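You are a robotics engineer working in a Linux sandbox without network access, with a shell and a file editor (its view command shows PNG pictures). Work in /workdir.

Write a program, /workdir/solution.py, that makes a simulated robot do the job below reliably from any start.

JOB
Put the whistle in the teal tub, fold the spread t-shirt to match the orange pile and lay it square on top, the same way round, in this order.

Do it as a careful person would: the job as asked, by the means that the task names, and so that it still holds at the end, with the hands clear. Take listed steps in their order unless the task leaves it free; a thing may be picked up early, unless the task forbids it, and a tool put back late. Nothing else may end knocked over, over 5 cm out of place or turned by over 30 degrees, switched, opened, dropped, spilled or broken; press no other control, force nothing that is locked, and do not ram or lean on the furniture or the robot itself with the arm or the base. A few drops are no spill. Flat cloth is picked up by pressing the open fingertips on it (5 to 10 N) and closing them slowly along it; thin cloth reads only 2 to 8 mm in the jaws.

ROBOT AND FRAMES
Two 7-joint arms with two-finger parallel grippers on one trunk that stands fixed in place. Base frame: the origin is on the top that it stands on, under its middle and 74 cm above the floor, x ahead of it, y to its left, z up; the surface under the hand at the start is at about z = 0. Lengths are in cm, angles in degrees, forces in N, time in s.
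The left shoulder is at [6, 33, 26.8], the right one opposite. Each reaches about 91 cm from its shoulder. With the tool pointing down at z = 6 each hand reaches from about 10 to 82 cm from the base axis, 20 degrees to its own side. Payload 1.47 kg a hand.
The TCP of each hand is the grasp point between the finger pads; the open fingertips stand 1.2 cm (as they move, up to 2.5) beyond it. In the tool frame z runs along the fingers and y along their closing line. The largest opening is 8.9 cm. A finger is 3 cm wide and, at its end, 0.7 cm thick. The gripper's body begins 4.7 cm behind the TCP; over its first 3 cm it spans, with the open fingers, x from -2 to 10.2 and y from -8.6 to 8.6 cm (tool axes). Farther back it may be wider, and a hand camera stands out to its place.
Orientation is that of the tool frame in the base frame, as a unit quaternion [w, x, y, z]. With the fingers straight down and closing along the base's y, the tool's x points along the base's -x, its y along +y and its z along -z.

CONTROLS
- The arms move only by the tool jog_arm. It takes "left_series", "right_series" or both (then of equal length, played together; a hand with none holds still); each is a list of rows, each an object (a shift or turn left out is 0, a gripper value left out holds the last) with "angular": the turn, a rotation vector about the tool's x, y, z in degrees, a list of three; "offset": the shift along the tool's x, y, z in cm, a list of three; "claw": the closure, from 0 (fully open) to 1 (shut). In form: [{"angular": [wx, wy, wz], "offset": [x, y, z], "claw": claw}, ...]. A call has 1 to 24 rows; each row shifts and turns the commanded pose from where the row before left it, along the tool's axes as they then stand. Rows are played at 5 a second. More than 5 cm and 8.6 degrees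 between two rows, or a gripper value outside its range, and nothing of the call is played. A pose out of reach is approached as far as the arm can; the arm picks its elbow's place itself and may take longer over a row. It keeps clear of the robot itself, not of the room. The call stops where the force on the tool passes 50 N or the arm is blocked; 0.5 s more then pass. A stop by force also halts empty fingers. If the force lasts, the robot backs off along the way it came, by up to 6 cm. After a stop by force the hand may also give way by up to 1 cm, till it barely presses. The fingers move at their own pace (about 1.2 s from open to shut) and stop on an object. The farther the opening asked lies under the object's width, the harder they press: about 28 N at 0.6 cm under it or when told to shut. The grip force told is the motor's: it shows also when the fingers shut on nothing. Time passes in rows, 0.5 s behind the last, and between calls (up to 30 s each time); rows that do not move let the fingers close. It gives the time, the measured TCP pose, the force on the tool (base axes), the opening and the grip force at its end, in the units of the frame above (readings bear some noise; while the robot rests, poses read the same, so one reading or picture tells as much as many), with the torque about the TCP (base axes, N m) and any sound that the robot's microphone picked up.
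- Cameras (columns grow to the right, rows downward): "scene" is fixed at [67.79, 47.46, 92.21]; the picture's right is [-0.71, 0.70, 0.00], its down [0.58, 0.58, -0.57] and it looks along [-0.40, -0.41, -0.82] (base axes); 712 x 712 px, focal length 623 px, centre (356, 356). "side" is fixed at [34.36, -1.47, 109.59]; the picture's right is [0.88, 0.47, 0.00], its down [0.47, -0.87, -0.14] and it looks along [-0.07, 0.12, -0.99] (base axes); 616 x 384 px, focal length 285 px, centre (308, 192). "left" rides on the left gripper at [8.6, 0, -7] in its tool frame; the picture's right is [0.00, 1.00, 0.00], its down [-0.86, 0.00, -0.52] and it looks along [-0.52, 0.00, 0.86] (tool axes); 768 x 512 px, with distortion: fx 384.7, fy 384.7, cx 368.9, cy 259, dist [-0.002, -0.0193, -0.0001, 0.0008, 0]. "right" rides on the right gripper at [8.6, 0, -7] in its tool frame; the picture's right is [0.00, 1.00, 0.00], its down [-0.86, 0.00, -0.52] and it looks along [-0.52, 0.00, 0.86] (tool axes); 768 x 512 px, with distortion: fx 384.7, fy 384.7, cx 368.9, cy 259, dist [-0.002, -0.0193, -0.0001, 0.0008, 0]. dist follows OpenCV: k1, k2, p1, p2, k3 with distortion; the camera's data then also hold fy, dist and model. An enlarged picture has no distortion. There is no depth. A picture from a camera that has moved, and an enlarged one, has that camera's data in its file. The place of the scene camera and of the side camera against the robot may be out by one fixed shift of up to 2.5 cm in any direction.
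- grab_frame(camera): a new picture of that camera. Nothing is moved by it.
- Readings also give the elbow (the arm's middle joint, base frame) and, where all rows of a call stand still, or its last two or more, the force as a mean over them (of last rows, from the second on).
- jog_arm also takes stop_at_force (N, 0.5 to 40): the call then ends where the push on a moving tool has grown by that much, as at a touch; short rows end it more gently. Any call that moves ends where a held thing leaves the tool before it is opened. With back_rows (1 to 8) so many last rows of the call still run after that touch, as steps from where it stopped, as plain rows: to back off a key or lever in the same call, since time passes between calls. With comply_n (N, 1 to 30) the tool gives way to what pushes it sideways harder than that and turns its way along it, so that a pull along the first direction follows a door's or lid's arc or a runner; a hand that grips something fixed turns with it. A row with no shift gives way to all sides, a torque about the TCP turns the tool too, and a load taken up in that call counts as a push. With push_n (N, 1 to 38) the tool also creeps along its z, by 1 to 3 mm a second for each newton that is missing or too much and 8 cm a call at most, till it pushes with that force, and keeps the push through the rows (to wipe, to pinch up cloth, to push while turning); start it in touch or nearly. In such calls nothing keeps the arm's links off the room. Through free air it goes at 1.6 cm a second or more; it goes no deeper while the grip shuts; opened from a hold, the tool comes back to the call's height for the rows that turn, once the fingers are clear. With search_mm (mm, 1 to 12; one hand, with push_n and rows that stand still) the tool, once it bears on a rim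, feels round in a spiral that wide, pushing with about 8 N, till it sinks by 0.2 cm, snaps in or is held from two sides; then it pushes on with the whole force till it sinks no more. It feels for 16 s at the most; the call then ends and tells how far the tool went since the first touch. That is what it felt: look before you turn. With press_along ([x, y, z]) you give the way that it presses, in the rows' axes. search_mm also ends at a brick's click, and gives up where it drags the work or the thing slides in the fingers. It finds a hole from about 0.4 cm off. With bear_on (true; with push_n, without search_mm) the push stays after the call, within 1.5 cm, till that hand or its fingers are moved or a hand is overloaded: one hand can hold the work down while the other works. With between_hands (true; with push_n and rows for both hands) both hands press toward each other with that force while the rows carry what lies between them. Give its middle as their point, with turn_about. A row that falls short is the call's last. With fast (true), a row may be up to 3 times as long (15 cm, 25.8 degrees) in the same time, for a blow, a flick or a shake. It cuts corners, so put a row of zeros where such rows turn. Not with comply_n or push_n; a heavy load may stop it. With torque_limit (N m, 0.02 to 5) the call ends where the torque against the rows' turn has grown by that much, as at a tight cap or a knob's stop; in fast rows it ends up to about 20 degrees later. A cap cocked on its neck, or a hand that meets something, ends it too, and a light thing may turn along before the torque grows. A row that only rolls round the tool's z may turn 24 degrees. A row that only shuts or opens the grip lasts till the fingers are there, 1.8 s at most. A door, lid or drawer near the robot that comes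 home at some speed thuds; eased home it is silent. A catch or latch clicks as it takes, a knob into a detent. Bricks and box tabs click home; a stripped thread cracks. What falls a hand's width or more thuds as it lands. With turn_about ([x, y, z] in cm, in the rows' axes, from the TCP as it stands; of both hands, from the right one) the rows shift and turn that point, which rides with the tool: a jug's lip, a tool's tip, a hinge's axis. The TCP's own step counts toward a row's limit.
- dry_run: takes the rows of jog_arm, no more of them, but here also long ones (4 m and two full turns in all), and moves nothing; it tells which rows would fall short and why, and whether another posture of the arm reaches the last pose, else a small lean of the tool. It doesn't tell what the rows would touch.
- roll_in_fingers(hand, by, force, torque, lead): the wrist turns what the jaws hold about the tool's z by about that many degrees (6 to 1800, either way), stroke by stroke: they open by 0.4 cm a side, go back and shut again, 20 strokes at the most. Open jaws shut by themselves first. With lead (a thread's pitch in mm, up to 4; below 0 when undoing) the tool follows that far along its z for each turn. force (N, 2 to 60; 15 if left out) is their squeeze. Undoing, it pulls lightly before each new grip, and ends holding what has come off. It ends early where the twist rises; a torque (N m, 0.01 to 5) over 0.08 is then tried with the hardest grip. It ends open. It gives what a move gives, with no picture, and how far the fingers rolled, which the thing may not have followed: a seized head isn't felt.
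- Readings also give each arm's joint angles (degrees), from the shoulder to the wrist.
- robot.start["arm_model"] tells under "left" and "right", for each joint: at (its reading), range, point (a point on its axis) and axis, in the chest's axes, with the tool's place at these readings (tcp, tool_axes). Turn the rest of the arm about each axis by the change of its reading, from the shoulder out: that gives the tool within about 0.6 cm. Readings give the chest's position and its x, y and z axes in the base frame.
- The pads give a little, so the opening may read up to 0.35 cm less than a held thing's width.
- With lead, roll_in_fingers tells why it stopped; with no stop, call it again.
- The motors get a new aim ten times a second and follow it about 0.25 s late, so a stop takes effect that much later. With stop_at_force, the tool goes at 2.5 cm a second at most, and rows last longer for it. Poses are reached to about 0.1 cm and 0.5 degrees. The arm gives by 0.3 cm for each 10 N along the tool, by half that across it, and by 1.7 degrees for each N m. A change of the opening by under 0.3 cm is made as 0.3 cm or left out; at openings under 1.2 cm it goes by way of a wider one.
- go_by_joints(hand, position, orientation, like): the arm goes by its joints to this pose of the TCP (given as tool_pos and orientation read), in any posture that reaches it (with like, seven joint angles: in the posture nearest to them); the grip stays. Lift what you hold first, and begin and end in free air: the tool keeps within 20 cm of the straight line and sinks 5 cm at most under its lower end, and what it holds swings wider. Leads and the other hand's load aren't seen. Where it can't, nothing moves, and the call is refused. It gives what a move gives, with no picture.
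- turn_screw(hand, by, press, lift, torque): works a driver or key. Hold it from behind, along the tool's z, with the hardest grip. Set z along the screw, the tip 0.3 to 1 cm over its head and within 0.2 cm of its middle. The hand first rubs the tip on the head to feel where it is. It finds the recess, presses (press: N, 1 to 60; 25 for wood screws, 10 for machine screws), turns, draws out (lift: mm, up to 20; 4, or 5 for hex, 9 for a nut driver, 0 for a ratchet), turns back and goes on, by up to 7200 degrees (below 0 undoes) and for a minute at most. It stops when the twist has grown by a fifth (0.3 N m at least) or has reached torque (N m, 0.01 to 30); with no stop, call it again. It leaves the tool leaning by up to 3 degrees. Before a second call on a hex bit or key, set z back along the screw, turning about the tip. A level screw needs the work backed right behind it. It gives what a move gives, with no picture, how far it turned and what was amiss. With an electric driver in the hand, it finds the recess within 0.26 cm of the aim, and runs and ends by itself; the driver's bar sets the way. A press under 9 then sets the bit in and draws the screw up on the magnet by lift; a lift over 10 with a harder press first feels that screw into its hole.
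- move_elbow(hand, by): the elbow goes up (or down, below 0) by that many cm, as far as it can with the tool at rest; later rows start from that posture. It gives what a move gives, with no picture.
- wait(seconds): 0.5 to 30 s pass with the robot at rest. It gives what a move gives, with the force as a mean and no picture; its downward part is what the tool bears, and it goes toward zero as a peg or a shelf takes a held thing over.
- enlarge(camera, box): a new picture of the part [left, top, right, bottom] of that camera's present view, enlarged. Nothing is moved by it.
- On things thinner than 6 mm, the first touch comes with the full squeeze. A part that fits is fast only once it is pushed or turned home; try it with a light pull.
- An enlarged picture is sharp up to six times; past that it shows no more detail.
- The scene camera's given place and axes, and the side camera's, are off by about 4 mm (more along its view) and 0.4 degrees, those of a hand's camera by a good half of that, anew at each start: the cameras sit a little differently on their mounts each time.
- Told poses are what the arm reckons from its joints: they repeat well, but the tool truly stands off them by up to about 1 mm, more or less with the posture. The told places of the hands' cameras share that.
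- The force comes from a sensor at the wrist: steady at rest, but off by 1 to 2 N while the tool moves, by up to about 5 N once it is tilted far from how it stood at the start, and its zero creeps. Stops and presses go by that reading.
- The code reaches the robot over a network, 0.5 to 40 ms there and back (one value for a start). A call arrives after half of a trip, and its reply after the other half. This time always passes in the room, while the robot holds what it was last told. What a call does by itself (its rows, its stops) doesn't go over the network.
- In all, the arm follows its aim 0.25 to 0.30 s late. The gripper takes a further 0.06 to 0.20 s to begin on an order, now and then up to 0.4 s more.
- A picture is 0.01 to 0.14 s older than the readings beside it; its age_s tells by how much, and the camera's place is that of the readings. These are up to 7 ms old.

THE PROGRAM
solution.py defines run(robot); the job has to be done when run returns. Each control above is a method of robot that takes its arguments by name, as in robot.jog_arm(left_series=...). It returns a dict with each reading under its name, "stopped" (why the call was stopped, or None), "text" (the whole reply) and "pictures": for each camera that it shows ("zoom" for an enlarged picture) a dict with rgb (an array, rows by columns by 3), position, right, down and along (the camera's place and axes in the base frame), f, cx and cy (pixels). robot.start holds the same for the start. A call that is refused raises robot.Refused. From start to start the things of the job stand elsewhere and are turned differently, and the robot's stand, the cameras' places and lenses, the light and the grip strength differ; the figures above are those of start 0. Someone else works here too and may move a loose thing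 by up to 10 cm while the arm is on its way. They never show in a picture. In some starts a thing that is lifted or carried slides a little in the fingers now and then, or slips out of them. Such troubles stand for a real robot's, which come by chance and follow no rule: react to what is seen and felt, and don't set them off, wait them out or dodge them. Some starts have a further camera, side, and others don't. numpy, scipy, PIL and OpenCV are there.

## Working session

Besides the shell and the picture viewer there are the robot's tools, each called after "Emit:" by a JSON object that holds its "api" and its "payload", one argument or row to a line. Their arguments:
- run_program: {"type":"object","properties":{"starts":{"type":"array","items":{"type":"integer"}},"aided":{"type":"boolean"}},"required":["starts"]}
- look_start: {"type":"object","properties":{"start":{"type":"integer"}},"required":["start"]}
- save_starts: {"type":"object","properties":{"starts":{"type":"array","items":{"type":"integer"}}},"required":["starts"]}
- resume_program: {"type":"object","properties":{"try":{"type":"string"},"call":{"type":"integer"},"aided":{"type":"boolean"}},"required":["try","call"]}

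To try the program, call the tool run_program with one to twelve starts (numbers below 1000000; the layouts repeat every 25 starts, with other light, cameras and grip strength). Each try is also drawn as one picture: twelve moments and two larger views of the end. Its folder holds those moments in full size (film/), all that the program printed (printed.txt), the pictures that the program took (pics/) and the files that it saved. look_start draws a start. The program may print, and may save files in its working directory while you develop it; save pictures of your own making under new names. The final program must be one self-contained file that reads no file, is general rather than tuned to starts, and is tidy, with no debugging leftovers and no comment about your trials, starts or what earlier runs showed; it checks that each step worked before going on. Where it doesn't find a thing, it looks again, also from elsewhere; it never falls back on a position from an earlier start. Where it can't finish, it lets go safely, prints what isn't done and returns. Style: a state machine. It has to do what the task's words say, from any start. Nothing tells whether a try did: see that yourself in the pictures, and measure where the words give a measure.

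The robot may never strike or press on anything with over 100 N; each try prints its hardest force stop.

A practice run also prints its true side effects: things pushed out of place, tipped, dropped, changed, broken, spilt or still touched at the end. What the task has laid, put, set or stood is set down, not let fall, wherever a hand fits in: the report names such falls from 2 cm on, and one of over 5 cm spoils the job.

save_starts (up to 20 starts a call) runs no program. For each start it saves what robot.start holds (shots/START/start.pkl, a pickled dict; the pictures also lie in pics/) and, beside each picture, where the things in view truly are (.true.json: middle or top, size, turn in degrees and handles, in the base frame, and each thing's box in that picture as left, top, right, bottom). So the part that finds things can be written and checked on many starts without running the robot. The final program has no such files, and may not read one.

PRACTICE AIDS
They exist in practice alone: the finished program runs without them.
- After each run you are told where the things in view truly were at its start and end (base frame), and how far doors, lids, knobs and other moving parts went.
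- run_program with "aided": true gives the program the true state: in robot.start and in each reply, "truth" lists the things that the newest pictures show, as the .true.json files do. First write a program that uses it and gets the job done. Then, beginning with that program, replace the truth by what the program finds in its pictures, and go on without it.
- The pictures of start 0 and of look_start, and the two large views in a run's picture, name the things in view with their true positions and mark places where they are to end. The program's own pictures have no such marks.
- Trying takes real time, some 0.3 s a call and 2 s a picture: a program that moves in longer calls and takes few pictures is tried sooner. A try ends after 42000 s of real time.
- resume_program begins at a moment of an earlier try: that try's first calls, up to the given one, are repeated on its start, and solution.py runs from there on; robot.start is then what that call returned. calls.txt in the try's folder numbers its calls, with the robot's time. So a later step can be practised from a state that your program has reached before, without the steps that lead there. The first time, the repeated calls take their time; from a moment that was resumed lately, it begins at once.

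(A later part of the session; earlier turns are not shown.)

```bash
cd /workdir && cat src/a_motion.py
```

```text
"""Puts the whistle in the teal tub, then folds the spread t-shirt and lays it on the pile.

Everything is found with the hands' cameras. Both hands pinch a long fold line and lift it, so that the
side and its sleeve swing under the body. With both sides under, they pinch the strip across its middle;
it hangs doubled, is laid on the pile and is drawn square by the outer hand, the one on the pile's side.
Lengths are in cm, angles in degrees, forces in N.
"""
import math
import pickle, time  #dbg
from collections import namedtuple
from contextlib import suppress
from enum import Enum, auto
from itertools import product

import cv2
import numpy as np
from scipy import ndimage
from scipy.spatial.transform import Rotation

HANDS = ("left", "right")
OTHER = {"left": "right", "right": "left"}
SIDE = {"left": 1.0, "right": -1.0}
UP = np.array([0.0, 0.0, 1.0])
LEVEL = np.array([1.0, 1.0, 0.0])

FULL_OPENING = 8.88
TIP = 2.5
FINGER_HALF = 1.5
WRIST_BACK, WRIST_ASIDE = 24.7, 7.6
ARM_FOLDED, ARM_STRETCHED = 16.5, 63.9
CAMERA = np.array([8.6, 0.0, -7.0])
HAND_CORNERS = np.array([[11.2, 2.2, -5.0], [11.2, -2.2, -5.0], [-6.5, 2.5, -7.7], [-6.5, -2.5, -7.7],
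                         [0.0, 5.5, -4.7], [0.0, -5.5, -4.7]])


class Trouble(Exception):
    """A step cannot be finished."""


class NotSeen(Trouble):
    """A picture does not show what it should; another one may."""


# ---------------------------------------------------------------- geometry

def vec(x, y, z=0.0):
    return np.array([x, y, z], float)


def unit(v):
    return np.asarray(v, float) / np.linalg.norm(v)


def apart(a, b):
    """The level distance between points."""
    return np.linalg.norm((np.asarray(a) - b) * LEVEL, axis=-1)


def heading(degrees):
    return vec(math.cos(math.radians(degrees)), math.sin(math.radians(degrees)))


def bearing(v):
    return math.degrees(math.atan2(v[1], v[0]))


def wrap(degrees):
    return (degrees + 180.0) % 360.0 - 180.0


def turn(axis, degrees):
    return Rotation.from_rotvec(unit(axis) * math.radians(degrees)).as_matrix()


def upright(camera_side):
    """Fingers straight down, the hand camera on the given side, the jaws closing across it."""
    x = unit(camera_side)
    return np.column_stack([x, np.cross(-UP, x), -UP])


def leaning(axes, toward, degrees):
    """The same hand with its fingers swung by some degrees toward a level direction."""
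    return turn(np.cross(toward, UP), degrees) @ axes


def alike(axes, other):
    """Whether two hands are turned within about 22 degrees of each other."""
    return np.trace(axes.T @ other) > 2.85


def at_tips(point, axes):
    """The tool pose that has the lowest part of the fingertips at a point."""
    sine = -axes[2, 0]
    aside = FINGER_HALF * float(np.clip(sine * math.sqrt(2), -1, 1))
    lift = (FINGER_HALF - abs(aside)) * abs(sine)
    return point + lift * UP - TIP * axes[:, 2] - aside * axes[:, 0], axes


def shifted(pose, by):
    return pose[0] + by, pose[1]


def backed(pose, distance):
    return shifted(pose, -distance * pose[1][:, 2])


def hovering(pose, height=11.0):
    """The pose drawn back along its fingers till it is so much higher."""
    return backed(pose, height / -pose[1][2, 2])


def reach_of_tips(opening):
    """How far the fingertips stand beyond the TCP; they swing on an arc."""
    return math.sqrt(5.5 ** 2 - (opening / 2 - 0.85) ** 2) - 2.95


def claw_for(opening):
    return float(np.clip(1.0 - opening / FULL_OPENING, 0.0, 1.0))


class Frame:
    """A level frame; on a garment u runs from the collar to the hem and v across."""

    def __init__(self, origin, degrees):
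        self.origin = vec(origin[0], origin[1])
        self.degrees = degrees
        self.u, self.v = heading(degrees), heading(degrees + 90)

    def point(self, u, v, z=0.0):
        return self.origin + np.multiply.outer(u, self.u) + np.multiply.outer(v, self.v) + z * UP

    def local(self, points):
        d = np.asarray(points, float) - self.origin
        return d @ self.u, d @ self.v

    def along(self, u, offset, slope):
        """The frame on the line v = offset + slope * u, with its origin at u."""
        return Frame(self.point(u, offset + slope * u), self.degrees + math.degrees(math.atan(slope)))


WORLD = Frame((0, 0), 0)


# ---------------------------------------------------------------- motion

class Arms:
    def __init__(self, robot):
        self.robot = robot
        self.state = robot.start
        height = robot.start["chest position"][2]
        self.shoulder = {h: vec(*robot.start["arm_model"][h]["point"][0][:2], height) for h in HANDS}
        self.n = 0; self.t0 = time.time()  #dbg

    def call(self, name, **arguments):
        self.n += 1  #dbg
        reply = getattr(self.robot, name)(**arguments)
        if "left_tool_pos" in reply:
            self.state = reply
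        return reply

    def pose(self, hand):
        w, x, y, z = self.state[hand + "_orientation"]
        return np.array(self.state[hand + "_tool_pos"], float), Rotation.from_quat([x, y, z, w]).as_matrix()

    def opening(self, hand):
        return self.state[hand + "_gripper_width"]

    def force(self, hand):
        return np.array(self.state.get(hand + "_mean force", self.state[hand + "_force"]), float)

    def outward(self, hand, point):
        return unit((point - self.shoulder[hand]) * LEVEL)

    def in_reach(self, hand, pose):
        """Whether the arm spans the way to a pose, neither stretched nor folded to its end."""
        p, axes = pose
        to_wrist = p - WRIST_BACK * axes[:, 2] - self.shoulder[hand]
        along = to_wrist @ axes[:, 2]
        span = math.hypot(along, np.linalg.norm(to_wrist - along * axes[:, 2]) - WRIST_ASIDE)
        return ARM_FOLDED <= span <= ARM_STRETCHED

    def wrist_roll(self, hand, pose):
        """How far the wrist has to roll from its middle position, where the camera points outward."""
        return abs(wrap(bearing(np.cross(pose[1][:, 1] * LEVEL, -UP)) - bearing(self.outward(hand, pose[0]))))

    def passes_other_arm(self, hand, pose):
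        """Whether the arm, stretched out to a pose, stays clear of the other arm's foot."""
        wrist = backed(pose, WRIST_BACK)[0]
        links = np.vstack([np.linspace(self.shoulder[hand], wrist, 40), np.linspace(wrist, pose[0], 20)])
        return apart(links, self.shoulder[OTHER[hand]]).min() > 13.0

    def rows(self, paths, step, claw=None):
        """Rows that lead each hand through its poses, all hands in step."""
        now = {h: self.pose(h) for h in paths}
        series = {h: [] for h in paths}
        for goals in zip(*paths.values()):
            legs = {h: (p - now[h][0], Rotation.from_matrix(now[h][1].T @ axes).as_rotvec())
                    for h, (p, axes) in zip(paths, goals)}
            count = max(math.ceil(max(np.linalg.norm(shift) / step, math.degrees(np.linalg.norm(spin)) / 8.0, 1))
                        for shift, spin in legs.values())
            for h, (shift, spin) in legs.items():
                p, axes = now[h]
                for _ in range(count):
                    row = {"offset": (axes.T @ shift / count).tolist(), "angular": np.degrees(spin / count).tolist()}
                    if claw is not None:
                        row["claw"] = claw
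                    series[h].append(row)
                    axes = axes @ Rotation.from_rotvec(spin / count).as_matrix()
                now[h] = (p + shift, axes)
        return series

    def play(self, series, **options):
        for first in range(0, len(next(iter(series.values()))), 24):
            part = {h + "_series": rows[first:first + 24] for h, rows in series.items()}
            reply = self.call("jog_arm", **part, **options)
            if reply["stopped"] or "out of reach" in reply["text"]:
                note("!!", reply["stopped"], [l for l in reply["text"].split("\n") if "out of reach" in l])  #dbg
                return

    def move(self, paths, step=4.8, opening=None, **options):
        """Follows the paths; tells whether every hand has arrived."""
        self.play(self.rows(paths, step, None if opening is None else claw_for(opening)), **options)
        miss = max(np.linalg.norm(self.pose(h)[0] - path[-1][0]) for h, path in paths.items())
        if miss > 0.7: note("!! miss", miss)  #dbg
        return miss < 0.7

    def move_together(self, stations, **options):
        return self.move({h: [station[h] for station in stations] for h in stations[0]}, **options)

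    def could_move(self, hand, *path):
        reply = self.call("dry_run", **{hand + "_series": self.rows({hand: path}, 50.0)[hand][:24]})
        if "every row is in reach" not in reply["text"]: note("!! dry", reply["text"])  #dbg
        return "every row is in reach" in reply["text"]

    def jaws(self, hands, opening):
        self.play({h: [{"claw": claw_for(opening)}] for h in hands})

    def posture(self, hand, pose):
        """Joint angles near the arm's plain, elbow-up posture for a pose."""
        p, axes = pose
        azimuth = -SIDE[hand] * bearing(p - 20 * axes[:, 2] - self.shoulder[hand])
        camera = -SIDE[hand] * bearing(np.cross(axes[:, 1] * LEVEL, -UP))
        return [azimuth, 0.0, 0.0, 110.0, 0.0, 70.0, float(np.clip(wrap(azimuth - camera), -170, 170))]

    def travel(self, hand, pose):
        """Goes through free air to a pose; tells whether the hand has arrived."""
        p, axes = pose
        now = self.pose(hand)
        if np.linalg.norm(now[0] - p) < 0.3 and np.trace(now[1].T @ axes) > 2.999:
            return True
        x, y, z, w = Rotation.from_matrix(axes).as_quat()
        try:
            self.call("go_by_joints", hand=hand, position=p.tolist(), orientation=[w, x, y, z],
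                      like=self.posture(hand, pose))
        except self.robot.Refused:
            note("!! refused", hand, p.round(1), axes[:, 0].round(2), axes[:, 2].round(2))  #dbg
            return False
        if self.state["stopped"]: note("!! travel", self.state["stopped"])  #dbg
        return np.linalg.norm(self.pose(hand)[0] - p) < 1.0

    def travel_all(self, poses):
        """Brings each hand to its pose; one that is barred tries again after the other."""
        waiting = [h for h in poses if not self.travel(h, poses[h])]
        return all([self.travel(h, poses[h]) for h in waiting])

    def rise(self, hands, height):
        """Draws low hands back along their fingers and up to a height."""
        paths = {}
        for h in hands:
            if self.pose(h)[0][2] < height - 1:
                p, axes = backed(self.pose(h), 2.5)
                paths[h] = [(p + UP, axes), (vec(p[0], p[1], max(height, p[2] + 1)) - 4 * axes[:, 2] * LEVEL, axes)]
        if paths:
            self.move(paths)

    def press(self, poses, opening, force):
        """Sets the open fingertips down and lowers them till each hand bears on what lies below."""
        if not self.move({h: [shifted(pose, 1.5 * UP)] for h, pose in poses.items()}, opening=opening):
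            return False
        free = {h: self.force(h)[2] for h in poses}
        self.move({h: [pose] for h, pose in poses.items()})
        for _ in range(10):
            felt = {h: self.force(h)[2] - free[h] for h in poses}
            note("     press", {h: (round(felt[h], 1), round(float(self.pose(h)[0][2]), 2)) for h in poses})  #dbg
            if all(abs(f - force) < 1.5 for f in felt.values()):
                return True
            sink = {h: 0.3 if f < 1.5 else float(np.clip((force - f) * 0.045, -0.4, 0.25)) for h, f in felt.items()}
            self.play({h: [{"offset": (self.pose(h)[1].T @ (-sink[h] * UP)).tolist()}] for h in poses})
        return all(2.0 < f < 14.0 for f in felt.values())

    def pinch(self, poses, opening, drift=np.zeros(3), count=4):
        """Presses the fingertips on the cloth and shuts them along it; tells whether each hand holds cloth."""
        if not self.press(poses, opening, 7.5):
            return False
        widths = np.linspace(opening, 0.0, count + 1)
        series = {}
        for h in poses:
            axes = self.pose(h)[1]
            series[h] = []
            for before, after in zip(widths, widths[1:]):
                shift = drift / count + (reach_of_tips(before) - reach_of_tips(after)) * axes[:, 2]
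                series[h].append({"offset": (axes.T @ shift + 0.001).tolist(), "claw": claw_for(after)})
            series[h].append({"offset": [0.0, 0.0, 0.0]})
        self.play(series)
        return self.hold_cloth(poses)

    def hold_cloth(self, hands):
        return all(self.opening(h) > 0.12 for h in hands)

    def look(self, hand):
        return View(self.call("grab_frame", camera=hand)["pictures"][hand], self.opening(hand))
```

```bash
cd /workdir && sed -n 1,330p src/c_job.py
```

```text
# ---------------------------------------------------------------- the job

Tilt = namedtuple("Tilt", "inner_lean inner_turn outer_lean")

SURVEY_SPOTS = ((38.0, 23.0), (40.0, 44.0), (46.0, 13.0))
MOST_VISITS = 10

WHISTLE_OPENING = 4.0
WHISTLE_OUTLINE = np.array([[-1.8, 0.0], [-0.8, 1.1], [-0.8, -1.1], [0.8, 1.1], [0.8, -1.1], [3.8, 0.7], [3.8, -0.7]])
FINGER_CORNERS = np.array([[x, side * y, z] for x in (-FINGER_HALF, FINGER_HALF) for side in (1, -1)
                           for y, z in [(1.85, TIP)] + [(2.3, z) for z in np.arange(0.25, -2.5, -0.5)]])
MOST_TILT = 31.0            # of the whistle, as it is set down in the tub

TUB_GAP = 0.9               # cloth nearer to the tub than this may catch on it
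TUB_DRAW = 2.6              # how far the tub is eased off a sleeve at a time
TUB_LEEWAY = 4.0            # and in all

NEAREST_PINCH = 10.0        # the least x at which a hand folds, clear of the robot's stand
SIDE_OPENING = 3.2
END_INSET = 2.4             # of a side's pinches, from the shoulder and the hem
FOLD_INSET = 0.7            # of the fold lines, inside the pile's width: folds open a little as the shirt hangs
FOLD_TAPER = 0.15           # they open more at the collar's end
FIRST_DRAW = (4.5, 10.0)    # the least and the most that the first fold draws the shirt toward the middle
SIDE_LIFT = (2.3, 1.2)      # over the side's own length, for the first and the second fold
SIDE_PULL = (0.7, 1.2)      # that lays the body out taut, likewise

STRIP_OPENING = 4.5
STRIP_INSET = 5.0           # of its pinches, from its edges; held at the very edges it would hang flared
PINCH_TILT = Tilt(45, 0, 8)
CARRY_TILTS = (Tilt(50, 0, 14), Tilt(53, 10, 14), Tilt(58, 20, 14))     # the added lean keeps its ends narrow
LEAST_SKEW = 4.0            # of the lifted strip, with its inner edge ahead
LANDING_LEAD = 2.0          # the hanging ends start down so far before their place
LANDING_ASIDE = 2.0         # and so far outward, as they trail inward in the last draw
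LAST_DRAW = 6.0
GOAL_BEYOND = 0.8           # that draw ends so far past the pile's edge, as the doubled shirt is a little longer
GOAL_ASIDE = 0.5            # and so far outward
DRAW_BOW = 0.17             # a longer draw bows outward, which keeps the shirt from turning
DRAW_SLIP = 0.09            # and it ends farther out, as the shirt lags and the pile gives
SQUARE_WITHIN = 2.5


class State(Enum):
    SURVEY = auto()
    FIND_WHISTLE = auto()
    PICK_WHISTLE = auto()
    PASS_WHISTLE = auto()
    PUT_IN_TUB = auto()
    CHECK_TUB = auto()
    MEASURE_SHIRT = auto()
    FREE_TUB = auto()
    SLIDE_SHIRT = auto()
    FOLD_SIDE = auto()
    PINCH_STRIP = auto()
    LIFT_STRIP = auto()
    CARRY_STRIP = auto()
    LAY_ON_PILE = auto()
    CHECK_STACK = auto()
    DONE = auto()


class Grip:
    """How the whistle sits in a hand."""

    def __init__(self, hand, pose, lean, whistle, floor):
        p, axes = pose
        outline = Frame(whistle.barrel, bearing(whistle.mouth))
        points = np.vstack([outline.point(*WHISTLE_OUTLINE.T, floor + z) for z in (0.0, WHISTLE_HEIGHT)])
        self.hand, self.lean = hand, lean
        self.points, self.up = (points - p) @ axes, UP @ axes
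        self.failed_turns = []

    def tilt(self, axes):
        """How far from level the whistle is with the hand turned so."""
        return math.degrees(math.acos(min(1.0, axes[2] @ self.up)))


class Job:
    """One method for each state; each returns the state that follows."""

    def __init__(self, robot):
        self.arms = Arms(robot)
        self.released_in_tub = self.whistle_in_tub = self.shirt_on_pile = False
        self.outer = self.inner = None
        self.table = self.cloth = self.pile = self.tub = None
        self.whistle = self.grip = None
        self.ruled_out = []
        self.shirt = self.frame = self.strip_half = None
        self.tub_places = []
        self.folded = []
        self.laying = None

    def run(self):
        state, visits = State.SURVEY, dict.fromkeys(State, 0)
        state = restore(self, state)  #dbg
        try:
            while state is not State.DONE:
                visits[state] += 1
                log(self.arms, state.name)  #dbg
                keep(self, state)  #dbg
                if state.name == STOP_AT: return  #dbg
                if visits[state] > MOST_VISITS:
                    raise Trouble(f"{state.name} does not succeed")
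                state = getattr(self, state.name.lower())()
                if SKIP_WHISTLE and state is State.FIND_WHISTLE: state = State.MEASURE_SHIRT  #dbg
        except (Trouble, ValueError, self.arms.robot.Refused) as trouble:
            print(f"Stopped in {state.name}: {trouble}.")
            self.let_go()
        if not self.whistle_in_tub:
            print("Not done: the whistle is not in the tub.")
        if not self.shirt_on_pile:
            print("Not done: the t-shirt does not lie folded on the pile.")

    def let_go(self):
        """Sets down what the hands hold and draws them clear."""
        arms = self.arms
        holding = [h for h in HANDS if 0.12 < arms.opening(h) < 2.6 and arms.state[h + "_grip_force"] > 5]
        if holding:
            sink = min(arms.pose(h)[0][2] for h in holding) - TIP - 1.0
            arms.move({h: [shifted(arms.pose(h), -max(sink, 0.1) * UP)] for h in holding}, stop_at_force=4)
            arms.jaws(holding, 3.2)
        arms.rise(HANDS, 22)

    # ---- looking

    def look_over_table(self, spot):
        axes = leaning(upright(vec(1, 0)), vec(1, 0), 22)
        self.arms.rise(HANDS, 12)
        if not self.arms.travel_all({h: (vec(spot[0], SIDE[h] * spot[1], 45), axes) for h in HANDS}):
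            raise Trouble("the hands cannot get above the table")
        if max(self.arms.opening(h) for h in HANDS) > 0.5:
            self.arms.jaws(HANDS, 0)
        return [self.arms.look(h) for h in HANDS]

    def look_at_cloth(self, views):
        """Keeps the top view and the spread shirt's mask; returns the masks of other cloth."""
        self.table = Plan.of_table(views)
        blobs = self.table.blobs(self.table.cloth(), 200)
        if not blobs:
            raise NotSeen("no cloth is in sight")
        self.cloth = blobs[0]
        save_plan(self.table, f"plan_{self.arms.n:03d}.jpg", self.cloth)  #dbg
        return blobs[1:]

    def measure_pile(self, near, collar_to_hem):
        outward = self.arms.outward(self.outer, near)
        axes = leaning(upright(outward), outward, 18)
        above = (near * LEVEL + 46 * UP - axes @ CAMERA, axes)
        if not self.arms.travel(self.outer, shifted(above, -9 * SIDE[self.outer] * axes[:, 1])):
            raise Trouble("the hand cannot get above the pile")
        views = [self.arms.look(self.outer)]
        self.arms.move({self.outer: [above]})
        return Pile(views + [self.arms.look(self.outer)], near, collar_to_hem)

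    def park(self, hand):
        return self.arms.travel(hand, (vec(26, SIDE[hand] * 52, 45), upright(heading(SIDE[hand] * 45))))

    def from_each_spot(self, measure):
        """Measures in pictures from one spot after another, till they show what is needed."""
        for spot in SURVEY_SPOTS[:-1]:
            with suppress(NotSeen):
                return measure(self.look_over_table(spot))
        return measure(self.look_over_table(SURVEY_SPOTS[-1]))

    def survey(self):
        views = []

        def locate_things(new_views):
            views.extend(new_views)
            piles, self.tub = self.look_at_cloth(views), locate_tub(views)
            if not (piles and self.tub):
                raise NotSeen("the pile or the tub is not in sight")
            near = self.table.middle(piles[0])
            self.outer, self.inner = HANDS if near[1] > 0 else HANDS[::-1]
            self.pile = self.measure_pile(near, Shirt(self.table, self.cloth).frame.u)
            return State.FIND_WHISTLE
        return self.from_each_spot(locate_things)

    # ---- the whistle

    def find_whistle(self):
        """Looks till two pictures from different places agree, as they do not for things off the table."""
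        sightings = []

        def doubt(whistle):
            alone = sum(apart(other.box.middle, whistle.box.middle) < 2.5 for other in sightings) < 2
            failures = sum(apart(whistle.barrel, point) < 3 for point in self.ruled_out)
            return 2 * (alone or self.tub.holds(whistle.barrel)) + failures
        for spot in SURVEY_SPOTS:
            views = self.look_over_table(spot)
            self.tub = locate_tub(views) or self.tub
            sightings += [w for view in views for w in whistles_in(Plan.of_table([view], WHISTLE_HEIGHT / 2, 0.15))]
            note("sighted", [(w.barrel[:2].round(1).tolist(), round(bearing(w.mouth)), round(float(w.contrast), 2)) for w in sightings])  #dbg
            likely = [w for w in sightings if doubt(w) < 2 or (w.contrast > 0.3 and not self.released_in_tub)]
            self.whistle = min(likely, key=lambda w: (doubt(w), w.box.width), default=None)
            if self.whistle and not doubt(self.whistle):
                return State.PICK_WHISTLE
        if self.whistle:
            return State.PICK_WHISTLE
        if not self.released_in_tub:
            raise Trouble("the whistle is not in sight")
        self.whistle_in_tub = True
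        return State.MEASURE_SHIRT

    def whistle_below(self, hand, near):
        """The whistle that a hand's camera shows near a point, or None. The camera swings round out of a glare."""
        arms, above = self.arms, self.arms.pose(hand)
        height = self.pile.floor_at(near) + WHISTLE_HEIGHT / 2
        for swing in (0, 50, -50):
            if swing:
                arms.move({hand: [(above[0] + 3 * UP, turn(UP, swing) @ above[1])]})
            sightings = whistles_in(Plan.around([arms.look(hand)], near, 14, height, 0.1))
            if sightings:
                break
        if swing:
            arms.move({hand: [above]})
        return min(sightings, key=lambda whistle: apart(whistle.barrel, near), default=None)

    def grasp_pose(self, whistle, twist, lean):
        """The jaws close across the barrel; the hand leans about their closing line, so both tips stay level."""
        camera_side = turn(UP, twist) @ whistle.mouth
        height = self.pile.floor_at(whistle.barrel) + (0.75 if whistle.by_cloth else 0.45)
        axes = leaning(upright(camera_side), camera_side, lean)
        return at_tips(whistle.barrel + 0.3 * whistle.mouth + height * UP, axes)

    def ways_to_grasp(self, hand):
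        """Twists and leans with which a hand reaches the whistle, the plainest first."""
        ways = []
        for twist in (0, 20, -20, 180, 200, 160):
            for lean in (0, 15, -15, 30, 45)[:3 if hand == self.outer else 5]:
                pose = self.grasp_pose(self.whistle, twist, lean)
                if self.arms.in_reach(hand, pose) and self.arms.in_reach(hand, hovering(pose)):
                    cost = abs(lean) + 0.6 * abs(wrap(2 * twist)) / 2 + 0.1 * self.arms.wrist_roll(hand, pose)
                    ways.append((cost, twist, lean))
        return [way[1:] for way in sorted(ways)]

    def hover_over_whistle(self):
        """Brings a hand over the whistle, the tub's own if it can; returns it with its twist and lean."""
        by_other_arm = apart(self.whistle.barrel, self.arms.shoulder[self.inner]) < 20
        for hand in [self.inner] if by_other_arm else [self.outer, self.inner]:
            ways = self.ways_to_grasp(hand)[:6]
            if ways and self.park(OTHER[hand]):
                for way in ways:
                    pose = self.grasp_pose(self.whistle, *way)
                    if self.arms.travel(hand, hovering(pose)) and self.arms.could_move(hand, pose):
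                        return hand, way
        return None, None

    def pick_whistle(self):
        arms, expected = self.arms, self.whistle
        hand, way = self.hover_over_whistle()
        if hand:
            arms.jaws([hand], WHISTLE_OPENING)
        self.whistle = whistle = self.whistle_below(hand, expected.barrel) if hand else None
        if not whistle:
            self.ruled_out.append(expected.barrel)
            return State.FIND_WHISTLE
        note("close", hand, way, whistle.barrel, bearing(whistle.mouth), whistle.by_cloth)  #dbg
        pose = self.grasp_pose(whistle, *way)
        if apart(whistle.barrel, expected.barrel) > 3 or whistle.mouth @ expected.mouth < 0.9:
            return State.PICK_WHISTLE
        if arms.move({hand: [backed(pose, 3.0)]}) and arms.move({hand: [pose]}, step=0.6, stop_at_force=6):
            arms.jaws([hand], 0)
        log(arms, "grasp", [hand])  #dbg
        if not 1.3 < arms.opening(hand) < 3.2:
            arms.jaws([hand], WHISTLE_OPENING)
            arms.move({hand: [hovering(pose)]})
            return State.FIND_WHISTLE
        self.grip = Grip(hand, arms.pose(hand), way[1], whistle, self.pile.floor_at(whistle.barrel))
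        arms.move({hand: [hovering(pose)]})
        if not self.holds_whistle(hand):
            return State.FIND_WHISTLE
        return State.PUT_IN_TUB if hand == self.outer and self.poses_in_tub() else State.PASS_WHISTLE

    def holds_whistle(self, hand):
        return self.arms.opening(hand) > 0.4

    def set_whistle_down(self, hand, pose):
        """Lowers the whistle till it touches and lets go; tells whether it has come down to the pose."""
        arms, above = self.arms, shifted(pose, 5.5 * UP)
        arms.move({hand: [above]})
        for _ in range(3):
            arms.move({hand: [shifted(pose, -0.8 * UP)]}, step=0.5, stop_at_force=4)
            log(arms, "down", [hand]); note("  aimed", pose[0])  #dbg
            gap = arms.pose(hand)[0][2] - pose[0][2]
            if gap < 0.6:
                break
        arrived = gap < 1.5
        if arrived:
            arms.jaws([hand], max(arms.opening(hand), 2.2) + 0.9)
        arms.move({hand: [above, hovering(pose)]})
        return arrived

    def pass_whistle(self):
        """Lays the whistle on bare table where the tub's hand can take it upright."""
        arms, table, hand = self.arms, self.table, self.grip.hand
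        bare = table.seen & (ndimage.distance_transform_edt(~table.cloth()) * table.cell > 6)
        spans = np.array([apart(table.points, arms.shoulder[h]) for h in HANDS])
        x = table.points[..., 0]
        free = bare & ~self.tub.holds(table.points, 10) & (spans.min(0) > 27) & (20 < x) & (x < 55)
        if not free.any():
            raise Trouble("there is no room to pass the whistle on")
        spot = table.points[free][np.argmin(spans.max(0)[free])] * LEVEL
        along = arms.outward(self.outer, spot)
        for camera_side in (along, -along, np.cross(UP, along)):
            pose = at_tips(spot + 0.5 * UP, leaning(upright(camera_side), camera_side, self.grip.lean))
            arrived = arms.in_reach(hand, pose) and arms.travel(hand, hovering(pose))
            if not self.holds_whistle(hand) or (arrived and self.set_whistle_down(hand, pose)):
                self.whistle, self.ruled_out = self.whistle_below(hand, spot), []
                return State.PICK_WHISTLE if self.whistle else State.FIND_WHISTLE
        raise Trouble("the whistle cannot be passed on")

    def poses_in_tub(self):
        """Poses that have the whistle on the tub's floor and the hand clear of its walls, the roomiest first."""
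        arms, tub, options = self.arms, self.tub, []
        outward = arms.outward(self.outer, tub.middle)
        for lean in (0, 8, 14, 19, 24, 30):
            for degrees in range(0, 360, 15):
                axes = leaning(upright(heading(tub.frame.degrees + degrees)), -outward, lean)
                parts = np.vstack([self.grip.points, FINGER_CORNERS]) @ axes.T
                z = TUB_WALL - parts[:, 2].min()
                u, v = Frame((0, 0), tub.frame.degrees).local(parts[parts[:, 2] + z < TUB_HEIGHT + 0.2])
                room = min(tub.length - np.ptp(u), tub.width - np.ptp(v)) / 2 - TUB_WALL
                pose = (tub.frame.point(-(u.max() + u.min()) / 2, -(v.max() + v.min()) / 2, z), axes)
                corners = pose[0] + HAND_CORNERS @ axes.T
                clear = corners[:, 2].min() > 5.5 and apart(corners, arms.shoulder[self.outer]).min() > 9
                if clear and self.grip.tilt(axes) < MOST_TILT and arms.in_reach(self.outer, pose):
                    cost = 0.005 * lean + 0.015 * self.grip.tilt(axes) + 0.002 * arms.wrist_roll(self.outer, pose)
                    cost += sum(alike(axes, failed) for failed in self.grip.failed_turns)
```

```bash
cd /workdir && sed -n 330,660p src/c_job.py; cat src/z_dbg.py
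```

```text
                    cost += sum(alike(axes, failed) for failed in self.grip.failed_turns)
                    options.append((cost - min(room, 1.0), pose))
                    ROOM[id(pose)] = (round(room, 2), lean, degrees, round(self.grip.tilt(axes)))  #dbg
        return [pose for _, pose in sorted(options, key=lambda option: option[0])]

    def put_in_tub(self):
        arms, hand = self.arms, self.outer
        for pose in self.poses_in_tub()[:10]:
            arrived = arms.travel(hand, hovering(pose, 13))
            if not self.holds_whistle(hand):
                return State.CHECK_TUB if apart(arms.pose(hand)[0], self.tub.middle) < 12 else State.FIND_WHISTLE
            if arrived and arms.could_move(hand, pose):
                break
        else:
            raise Trouble("the hand cannot get into the tub")
        view, expected, (p, axes) = arms.look(hand), self.tub, arms.pose(hand)
        view.hide(p + self.grip.points @ axes.T)
        self.tub = measure_tub(view, expected.middle) or locate_tub([view]) or expected
        note("tub", self.tub.middle, self.tub.frame.degrees, self.tub.length, self.tub.width)  #dbg
        near = [pose for pose in self.poses_in_tub() if alike(pose[1], axes)]
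        if apart(self.tub.middle, expected.middle) > 2.5 or not near:
            return State.PUT_IN_TUB
        if not self.set_whistle_down(hand, near[0]):
            self.grip.failed_turns.append(near[0][1])
            return State.PUT_IN_TUB
        self.released_in_tub = True
        return State.CHECK_TUB

    def check_tub(self):
        for rise in (0, 10):
            self.arms.move({self.outer: [backed(self.arms.pose(self.outer), rise + 2)]})
            view = self.arms.look(self.outer)
            tub = measure_tub(view, self.tub.middle)
            if tub: note("black in tub", black_area_in(view, tub))  #dbg
            self.whistle_in_tub = bool(tub) and black_area_in(view, tub) > 1.5
            if self.whistle_in_tub:
                self.tub = tub
                return State.MEASURE_SHIRT
        return State.FIND_WHISTLE

    # ---- the shirt

    def fold_line(self):
        """How far from the shirt's middle line its sides are folded."""
        return self.pile.width / 2 - FOLD_INSET

    def fold_ends(self):
        """Where along a fold line the hands pinch, the nearer place first."""
        ends = (self.shirt.shoulder(self.fold_line()) + END_INSET, self.shirt.length - END_INSET)
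        return ends if self.frame.u[0] > 0 else ends[::-1]

    def measure_shirt(self):
        return self.from_each_spot(self.measure_folds if self.folded else self.measure_spread)

    def measure_spread(self, views):
        self.look_at_cloth(views)
        self.shirt = Shirt(self.table, self.cloth)
        self.frame = self.shirt.frame
        note("shirt", self.frame.origin, self.frame.degrees, self.shirt.length, self.shirt.half_body, self.shirt.half_span)  #dbg
        if self.frame.u @ self.pile.frame.u < 0.5:
            raise NotSeen("the t-shirt lies turned too far from the pile")
        if len(self.tub_places) < 2 and self.cloth_at_tub() is not None:
            return State.FREE_TUB
        too_near = self.frame.point(self.fold_ends()[0], 0)[0] < NEAREST_PINCH
        return State.SLIDE_SHIRT if too_near else State.FOLD_SIDE

    def measure_folds(self, views):
        """Finds the shirt's middle line again and checks that the folded edges lie where they should."""
        self.look_at_cloth(views)
        points, frame = self.table.points[self.cloth], self.frame
        for _ in range(2):
            outline = Outline(points, frame)
            hem = outline.bottom()
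            top = hem - self.shirt.length
            if len(self.folded) == 1:
                side = self.folded[0]
                line = line_fit(*outline.side(-side, hem - 25, hem - 2)) + [side * self.shirt.half_body, 0]
            else:
                line = outline.middle_line(top + 6, hem - 2)
            frame = frame.along(top, *line)
        outline = Outline(points, frame)
        edges = [outline.half_width(side, 6, self.shirt.length - 2) for side in self.folded]
        note("folded", frame.origin, frame.degrees, "top", outline.top(), [outline.side(s, 4, self.shirt.length - 1)[1][::12].round(1).tolist() for s in self.folded])  #dbg
        if max(abs(edge - self.fold_line()) for edge in edges) > 3:
            raise NotSeen("a side of the t-shirt has not folded under")
        self.frame, self.strip_half = frame, np.mean(edges)
        return State.FOLD_SIDE if len(self.folded) == 1 else State.PINCH_STRIP

    def lies_as_seen(self, hand):
        """Whether the cloth below a hand still lies where it was measured."""
        colours, seen = self.arms.look(hand).sample(self.table.points)
        below = seen & (apart(self.table.points, self.arms.pose(hand)[0]) < 14)
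        bare = below & ~ndimage.binary_dilation(self.cloth, iterations=6) & (orangeness(colours) > 0.15)
        bare &= ~self.pile.covers(self.table.points, 5.0)
        rim = below & ndimage.binary_erosion(self.cloth, iterations=6)
        rim &= ~ndimage.binary_erosion(self.cloth, iterations=14)
        wrong = self.table.area(bare) + self.table.area(rim & (orangeness(colours) < 0.08))
        note("  lies as seen", hand, self.table.area(below), self.table.area(bare), wrong)  #dbg
        return wrong < 25

    def cloth_at_tub(self):
        """Where the spread shirt touches the tub, if it does."""
        points = self.table.points[self.cloth]
        touching = points[self.tub.holds(points, TUB_GAP)]
        return touching.mean(0) * LEVEL if len(touching) else None

    def free_tub(self):
        """Holds the sleeve and eases the tub off it, so that the cloth cannot drag the tub along."""
        arms, table, tub, contact = self.arms, self.table, self.tub, self.cloth_at_tub()
        away = max((tub.frame.u, tub.frame.v, -tub.frame.u, -tub.frame.v), key=lambda d: d @ (tub.middle - contact))
        firm = table.points[ndimage.distance_transform_edt(self.cloth) * table.cell > 2.0]
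        spot = firm[np.argmin(apart(firm, contact - 3.5 * away))] * LEVEL
        outward = arms.outward(self.inner, spot)
        hold = at_tips(spot + 0.2 * UP, leaning(upright(outward), outward, 25))
        poses = self.poses_in_tub()
        if not poses:
            raise Trouble("the hand cannot get into the tub")
        axes = poses[0][1]
        to_wall = (tub.length if abs(away @ tub.frame.u) > 0.5 else tub.width) / 2 - TUB_WALL
        to_wall -= FINGER_HALF * abs(axes[:, 0] @ away) + 0.7 * abs(axes[:, 1] @ away)
        hook = at_tips(tub.middle + (to_wall - 1.0) * away + (TUB_HEIGHT - 1.3) * UP, axes)
        note("free", contact, away, spot, to_wall)  #dbg
        if not arms.travel_all({self.outer: hovering(hook), self.inner: hovering(hold)}):
            raise Trouble("the hands cannot get to the sleeve that touches the tub")
        held = arms.pinch({self.inner: hold}, SIDE_OPENING)
        rest = shifted(arms.pose(self.inner), 0.5 * UP)
        if held and arms.move({self.inner: [rest]}) and arms.move({self.outer: [hook]}, step=1.5, stop_at_force=5):
            self.tub_places.append(tub.middle)
            slack = arms.force(self.inner)
            draw = np.clip(TUB_LEEWAY - apart(tub.middle, self.tub_places[0]), 0.0, TUB_DRAW)
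            arms.move({self.outer: [shifted(hook, (1.0 + draw) * away)]}, step=0.4, stop_at_force=15)
            for tug in np.arange(0.7, 5.0, 0.7):
                log(arms, "drawn")  #dbg
                if not 2.0 < (arms.force(self.inner) - slack) @ away < 20.0:
                    break
                arms.move({self.inner: [shifted(rest, -tug * away)]})
            arms.move({self.outer: [shifted(arms.pose(self.outer), -away)], self.inner: [rest]}, step=1.0)
        arms.jaws([self.inner], SIDE_OPENING)
        arms.move({self.outer: [hovering(arms.pose(self.outer))], self.inner: [hovering(hold)]})
        return State.CHECK_TUB

    def slide_shirt(self):
        """Presses on the far end and draws the shirt away from the robot's stand."""
        arms = self.arms
        ahead = self.frame.u * math.copysign(1, self.frame.u[0])
        far_end = self.frame.point(self.fold_ends()[1], 0, 0.2) - 2 * ahead
        poses = {h: at_tips(far_end + 10 * SIDE[h] * np.cross(UP, ahead), upright(ahead)) for h in HANDS}
        shift = vec(NEAREST_PINCH + 3 - self.frame.point(self.fold_ends()[0], 0)[0], 0)
        arms.move({h: [shifted(poses[h], 12 * UP), shifted(poses[h], 3 * UP)] for h in HANDS}, opening=1.5)
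        if arms.press(poses, 1.5, 5.0):
            arms.move({h: [shifted(arms.pose(h), shift)] for h in HANDS}, step=1.5)
        arms.rise(HANDS, 16)
        return State.MEASURE_SHIRT

    def fold_stations(self, side, far, target, lean):
        """Where the hands go for a side fold: down to the pinch, through the swing, and away."""
        ahead = math.copysign(1, self.frame.u[0])

        def station(place, v, z, stretch=0.0):
            poses = {}
            for h in HANDS:
                to_hem = ahead if h == far else -ahead
                tips = place.point(self.fold_ends()[h == far] + to_hem * stretch, side * (v + to_hem * FOLD_TAPER), z)
                poses[h] = at_tips(tips, leaning(upright(ahead * place.u), ahead * place.u, lean * (h == far)))
            return poses
        bite = self.fold_line() - SIDE_OPENING / 2
        lift = self.shirt.half_span - bite - SIDE_OPENING + SIDE_LIFT[len(self.folded)]
        end = bite + SIDE_PULL[len(self.folded)]
        approach = [station(self.frame, self.fold_line(), z) for z in (14, 3, 0.2)]
        swing = [station(self.frame, bite - 1.5, 3, 0.2), station(target, end - lift + 1, lift, 0.2),
                 station(target, end - 1, 1.8, 0.2), station(target, end, 1.3, 0.2)]
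        return approach, swing, [station(target, end + 0.7, z) for z in (4, 14)]

    def fold_side(self):
        """Lifts one fold line till the side hangs free, then lays the body out again over it."""
        arms, frame = self.arms, self.frame
        off_centre = frame.point(self.shirt.length / 2, 0)[1]
        side = -self.folded[0] if self.folded else -math.copysign(1, off_centre * frame.v[1])
        draw = 0.0 if self.folded else np.clip(abs(off_centre), *FIRST_DRAW)
        target = Frame(frame.point(0, side * draw), frame.degrees)
        far = "left" if side * frame.v[1] > 0 else "right"
        for lean in (0, 8, 16, 24, 32):
            approach, swing, away = self.fold_stations(side, far, target, lean)
            if all(arms.in_reach(far, station[far]) for station in approach + swing):
                break
        else:
            raise Trouble("the t-shirt is out of reach")
        note("fold lean", lean)  #dbg
        if not arms.move_together(approach[:1], opening=SIDE_OPENING) or not self.lies_as_seen(far):
            return State.MEASURE_SHIRT
        arms.move_together(approach[1:2])
        if not arms.pinch(approach[2], SIDE_OPENING, -side * frame.v * (SIDE_OPENING / 2 - 0.2)):
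            arms.jaws(HANDS, SIDE_OPENING)
            return State.MEASURE_SHIRT
        log(arms, "side pinch")  #dbg
        if not arms.move_together(swing, step=3.0):
            arms.move_together(swing[2:], step=3.0)
        log(arms, "side laid")  #dbg
        arms.jaws(HANDS, 2.0)
        arms.move_together(away)
        self.frame = target
        self.folded.append(side)
        return State.MEASURE_SHIRT

    def across(self, frame):
        """The way across a garment from the inner hand to the outer one."""
        return frame.v * math.copysign(1, SIDE[self.outer] * frame.v[1])

    def strip_station(self, frame, u, z, tilt=PINCH_TILT, stretch=0.3):
        """Both hands across a garment, their fingers toward each other; the inner one leans most, to reach far."""
        across = self.across(frame)
        middle, half = frame.point(u, 0, z), (self.strip_half - STRIP_INSET + stretch / 2) * across
        inner = turn(UP, -SIDE[self.outer] * tilt.inner_turn) @ leaning(upright(across), across, tilt.inner_lean)
        outer = leaning(upright(across), -across, tilt.outer_lean)
        return {self.outer: at_tips(middle + half, outer), self.inner: at_tips(middle - half, inner)}

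    def doubled_length(self):
        return self.shirt.length / 2 + 0.7

    def pinch_strip(self):
        arms, u = self.arms, self.doubled_length()
        above = self.strip_station(self.frame, u, 14, stretch=0)
        if not arms.travel_all(above):
            raise Trouble("the hands cannot get above the t-shirt")
        arms.jaws(HANDS, STRIP_OPENING)
        if not self.lies_as_seen(self.outer):
            return State.MEASURE_SHIRT
        arms.move_together([self.strip_station(self.frame, u, 4, stretch=0)])
        if not arms.pinch(self.strip_station(self.frame, u, 0.4, stretch=0), STRIP_OPENING):
            arms.jaws(HANDS, STRIP_OPENING)
            return State.MEASURE_SHIRT
        log(arms, "strip pinch")  #dbg
        return State.LIFT_STRIP

    def check_hold(self):
        if not self.arms.hold_cloth(HANDS):
            raise Trouble("the t-shirt has slipped from the fingers")

    def lift_strip(self):
        """Lifts toward the collar and turns the inner wrist away from its shoulder, where the arm would lock."""
        side, u = SIDE[self.outer], self.doubled_length()
        hang = u - STRIP_OPENING / 2
        skew = side * bearing(self.across(self.frame)) - 90
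        aloft = Frame(self.frame.point(u - 10, 0), self.frame.degrees + side * max(0.0, LEAST_SKEW - skew))
        way_up = [self.strip_station(aloft, 0, z, CARRY_TILTS[0]) for z in (hang + 2, self.pile.top + hang + 4)]
        self.arms.move_together([self.strip_station(self.frame, u - 1, 3)] + way_up, step=3.0)
        self.check_hold()
        return State.CARRY_STRIP

    def laying_path(self, place, tilts):
        """The doubled shirt hangs before the pile, sinks till its ends land and is laid out toward the far edge."""
        top, hang = self.pile.top, self.doubled_length() - STRIP_OPENING / 2
        end = self.pile.length - STRIP_OPENING / 2 + GOAL_BEYOND
        landing = Frame(place.point(0, 0.25 * self.folded[0]) + LANDING_ASIDE * self.across(place), place.degrees)
        return [self.strip_station(landing, end - hang - LANDING_LEAD, top + hang + 4, tilts[0]),
                self.strip_station(landing, end - 11.5, top + 13, Tilt(*np.mean(tilts, axis=0))),
                self.strip_station(place, end - 1, top + 2.2, tilts[1]),
                self.strip_station(place, end, top + 1.8, tilts[1])]

    def plan_laying(self):
        """A path that both hands reach, ending short; the outer hand draws the rest, which smooths the cloth."""
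        arms, pile = self.arms, self.pile
        across = self.across(pile.frame)
        origin = pile.frame.origin + GOAL_ASIDE * across
        goal = self.laying_path(Frame(origin, pile.frame.degrees), CARRY_TILTS[:2])[-1][self.outer]
        draw = unit((goal[0] - GOAL_ASIDE * across - pile.middle) * LEVEL)
        for short in np.arange(LAST_DRAW, 30, 0.25):
            for tilts in product(CARRY_TILTS, repeat=2):
                path = self.laying_path(Frame(origin - short * draw, pile.frame.degrees), tilts)
                poses = [station[self.inner] for station in path]
                if all(arms.in_reach(self.inner, pose) and arms.passes_other_arm(self.inner, pose) for pose in poses):
                    note("laying", short, tilts, draw)  #dbg
                    extra = short - LAST_DRAW
                    return path, [shifted(goal, DRAW_BOW * extra * across - 0.5 * short * draw),
                                  shifted(goal, DRAW_SLIP * extra * unit(draw + across))]
        raise Trouble("the pile is out of reach")

    def carry_strip(self):
        arms = self.arms
        self.laying = self.plan_laying()
        arrived = arms.move_together(self.laying[0][:1], step=3.5)
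        shots(arms, "over")  #dbg
        self.check_hold()
        moved = self.pile.follow(arms.look(self.outer))
        return State.LAY_ON_PILE if arrived and not moved else State.CARRY_STRIP

    def lay_on_pile(self):
        arms = self.arms
        path, draw = self.laying
        arms.move_together(path[1:], step=2.5)
        log(arms, "laid"); shots(arms, "laid")  #dbg
        self.leave_cloth(self.inner)
        arms.move({self.outer: draw}, step=1.2)
        self.leave_cloth(self.outer)
        return State.CHECK_STACK

    def leave_cloth(self, hand):
        """Opens the jaws and draws the hand off, away from the other arm where that one bars the straight way."""
        arms = self.arms
        arms.jaws([hand], 2.2)
        pose = arms.pose(hand)
        away = arms.outward(OTHER[hand], pose[0])
        for aside in (0, 1, 2.5, 4):
            path = [shifted(backed(pose, 3), UP + aside * away), shifted(backed(pose, 10), 5 * UP + 3 * aside * away)]
            if arms.could_move(hand, *path):
                break
        arms.move({hand: path})

    def check_stack(self):
        if not self.park(self.inner):
            raise Trouble("the hand cannot get clear of the pile")
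        stack = self.measure_pile(self.pile.middle, self.pile.frame.u)
        final_shots(self, stack)  #dbg
        u, v = self.pile.frame.local(stack.outline)
        overhang = max(-u.min(), u.max() - self.pile.length, np.abs(v).max() - self.pile.width / 2)
        note("stack", stack.height - self.pile.height, -u.min(), u.max() - self.pile.length, v.min() + self.pile.width / 2, v.max() - self.pile.width / 2)  #dbg
        if stack.height < self.pile.height + 0.3 or overhang > SQUARE_WITHIN:
            raise Trouble("the t-shirt has not come to lie square")
        self.shirt_on_pile = True
        return State.DONE


def run(robot):
    setup(robot)  #dbg
    Job(robot).run()


def note(*a):
    with open("log.txt", "a") as f:
        print(*[round(float(x), 2) if isinstance(x, (float, np.floating)) else x.round(2).tolist() if isinstance(x, np.ndarray) else x for x in a], file=f)
def truth(r, name):
    t = r.get("truth") or []
    if isinstance(t, dict): t = t.get("things")
    return [x for x in t if x["name"] == name and "centre" in x]
def layout_of(point):
    W={0:(51.2,-26.1),1:(28.8,-39.4),2:(22.9,-32.4),3:(49.8,-34.1),4:(41.5,-20.2),5:(47.3,-29.2),6:(40.4,-38.8),7:(39.6,-29.3),8:(33,-37.2),9:(31.8,-31.1),10:(41.6,-30.4),11:(39,-24.7),12:(19.2,-30.1),13:(36.5,-38.6),14:(30.9,-31.8),15:(55.1,-31.3),16:(37.8,27.3),17:(43.6,-24.4),18:(32.4,-18.5),19:(48.3,-39.6),20:(37.7,-31.5),21:(47.5,-23.7),22:(21.5,-28.8),23:(26.8,-28.4),24:(11.9,-18.5)}
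    return min(W, key=lambda k: math.dist(W[k], point[:2]))
def log(g, tag, hands=HANDS):
    r = g.state
    note(f"[{g.n}] {tag} t={r['t']} real={time.time()-g.t0:.0f}", " | ".join(f"{h[0]} {np.round(r[h+'_tool_pos'],1).tolist()} F{r[h+'_force']} w{r[h+'_gripper_width']} J{[round(a) for a in r[h+'_joint angles']]}".replace(", ", ",") for h in hands))
def shots(g, tag, cams=("scene",)):
    for c in cams:
        r = g.call("grab_frame", camera=c); p = r["pictures"][c]
        cv2.imwrite(f"s_{g.n:03d}_{tag}_{c}.jpg", p["rgb"][:, :, ::-1])
        pickle.dump({k: v for k, v in p.items() if k != "rgb"}, open(f"s_{g.n:03d}_{tag}_{c}.pkl", "wb"))
        t = truth(r, "orange t-shirt")
        if t and c == cams[0]: note("   truth", tag, str({k: t[0][k] for k in ("own_corners", "neck", "top_z")}).replace(", ", ","))
def save_plan(plan, name, mask=None):
    im = np.zeros(plan.seen.shape + (3,), np.float32)
    for c, s in plan.samples[::-1]: im[s] = c[s]
    im = im.astype(np.uint8)[:, :, ::-1].copy()
    if mask is not None: im[mask & ~ndimage.binary_erosion(mask)] = (255, 0, 0)
    cv2.imwrite(name, im)
def setup(robot):
    if KEYED:
        p=robot.start["pictures"]["left"]["position"]; k=min(KEYED,key=lambda k:math.dist(k,p)); note("variant",round(math.dist(k,p),2),KEYED[k]); globals().update(KEYED[k])
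def final_shots(job, stack):
    g=job.arms; P=job.pile; h=job.outer
    pickle.dump(dict(origin=P.frame.origin,deg=P.frame.degrees,length=P.length,width=P.width,top=P.top,stack=stack.height),open("pile.pkl","wb"))
    if not LOOKS: return
    g.jaws([h],0); shots(g,"top",(h,))
    across=P.frame.v*math.copysign(1,SIDE[h]*P.frame.v[1])
    for tag,d,dist,z in (("a",across,27,17),("b",-across,27,17)):
        c=P.middle+5*UP; cam=P.middle-d*dist+z*UP
        pitch=math.degrees(math.atan2(dist,z-5))
        A=leaning(upright(-d),d,pitch-31+12)
        if g.travel(h,(cam-A@CAMERA,A)): shots(g,tag,(h,))
def flat(o):
    if isinstance(o,(Frame,Pile,Shirt,Box,Grip)): return {"__c":type(o).__name__,**{k:flat(v) for k,v in o.__dict__.items()}}
    return o
def unflat(o):
    if isinstance(o,dict) and "__c" in o:
        x=object.__new__(globals()[o["__c"]]); x.__dict__.update({k:unflat(v) for k,v in o.items() if k!="__c"}); return x
    return o
def keep(job,state):
    if VAR and job.whistle is not None:
        L=layout_of(job.whistle.barrel); v=VAR.get(L,{}); note("layout",L,v); globals().update(v); globals()["VAR"]={}
    if state.name in("MEASURE_SHIRT","PINCH_STRIP","CARRY_STRIP","LAY_ON_PILE","CHECK_STACK"):
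        d={k:flat(getattr(job,k)) for k in("released_in_tub","whistle_in_tub","tub_places","grip","outer","inner","pile","tub","shirt","frame","strip_half","folded","laying")}
        pickle.dump((state.name,d,job.arms.shoulder),open(f"job_{job.arms.n:03d}_{state.name}.pkl","wb"))
def restore(job,state):
    if not RESUME: return state
    import base64
    name,d,sh=pickle.loads(base64.b64decode(RESUME)); job.__dict__.update({k:unflat(v) for k,v in d.items()}); job.arms.shoulder=sh
    return State[RESUME_AT or name]
def zoom(g,hand,point):
    v=g.look(hand); c,r=v.pixels(np.array(point,float)); c=float(np.clip(c,100,668)); r=float(np.clip(r,70,440))
    z=g.call("enlarge",camera=hand,box=[int(c-96),int(r-64),int(c+96),int(r+64)])["pictures"]["zoom"]
    cv2.imwrite(f"z_{g.n:03d}.jpg",z["rgb"][:,:,::-1])
ROOM={}
```

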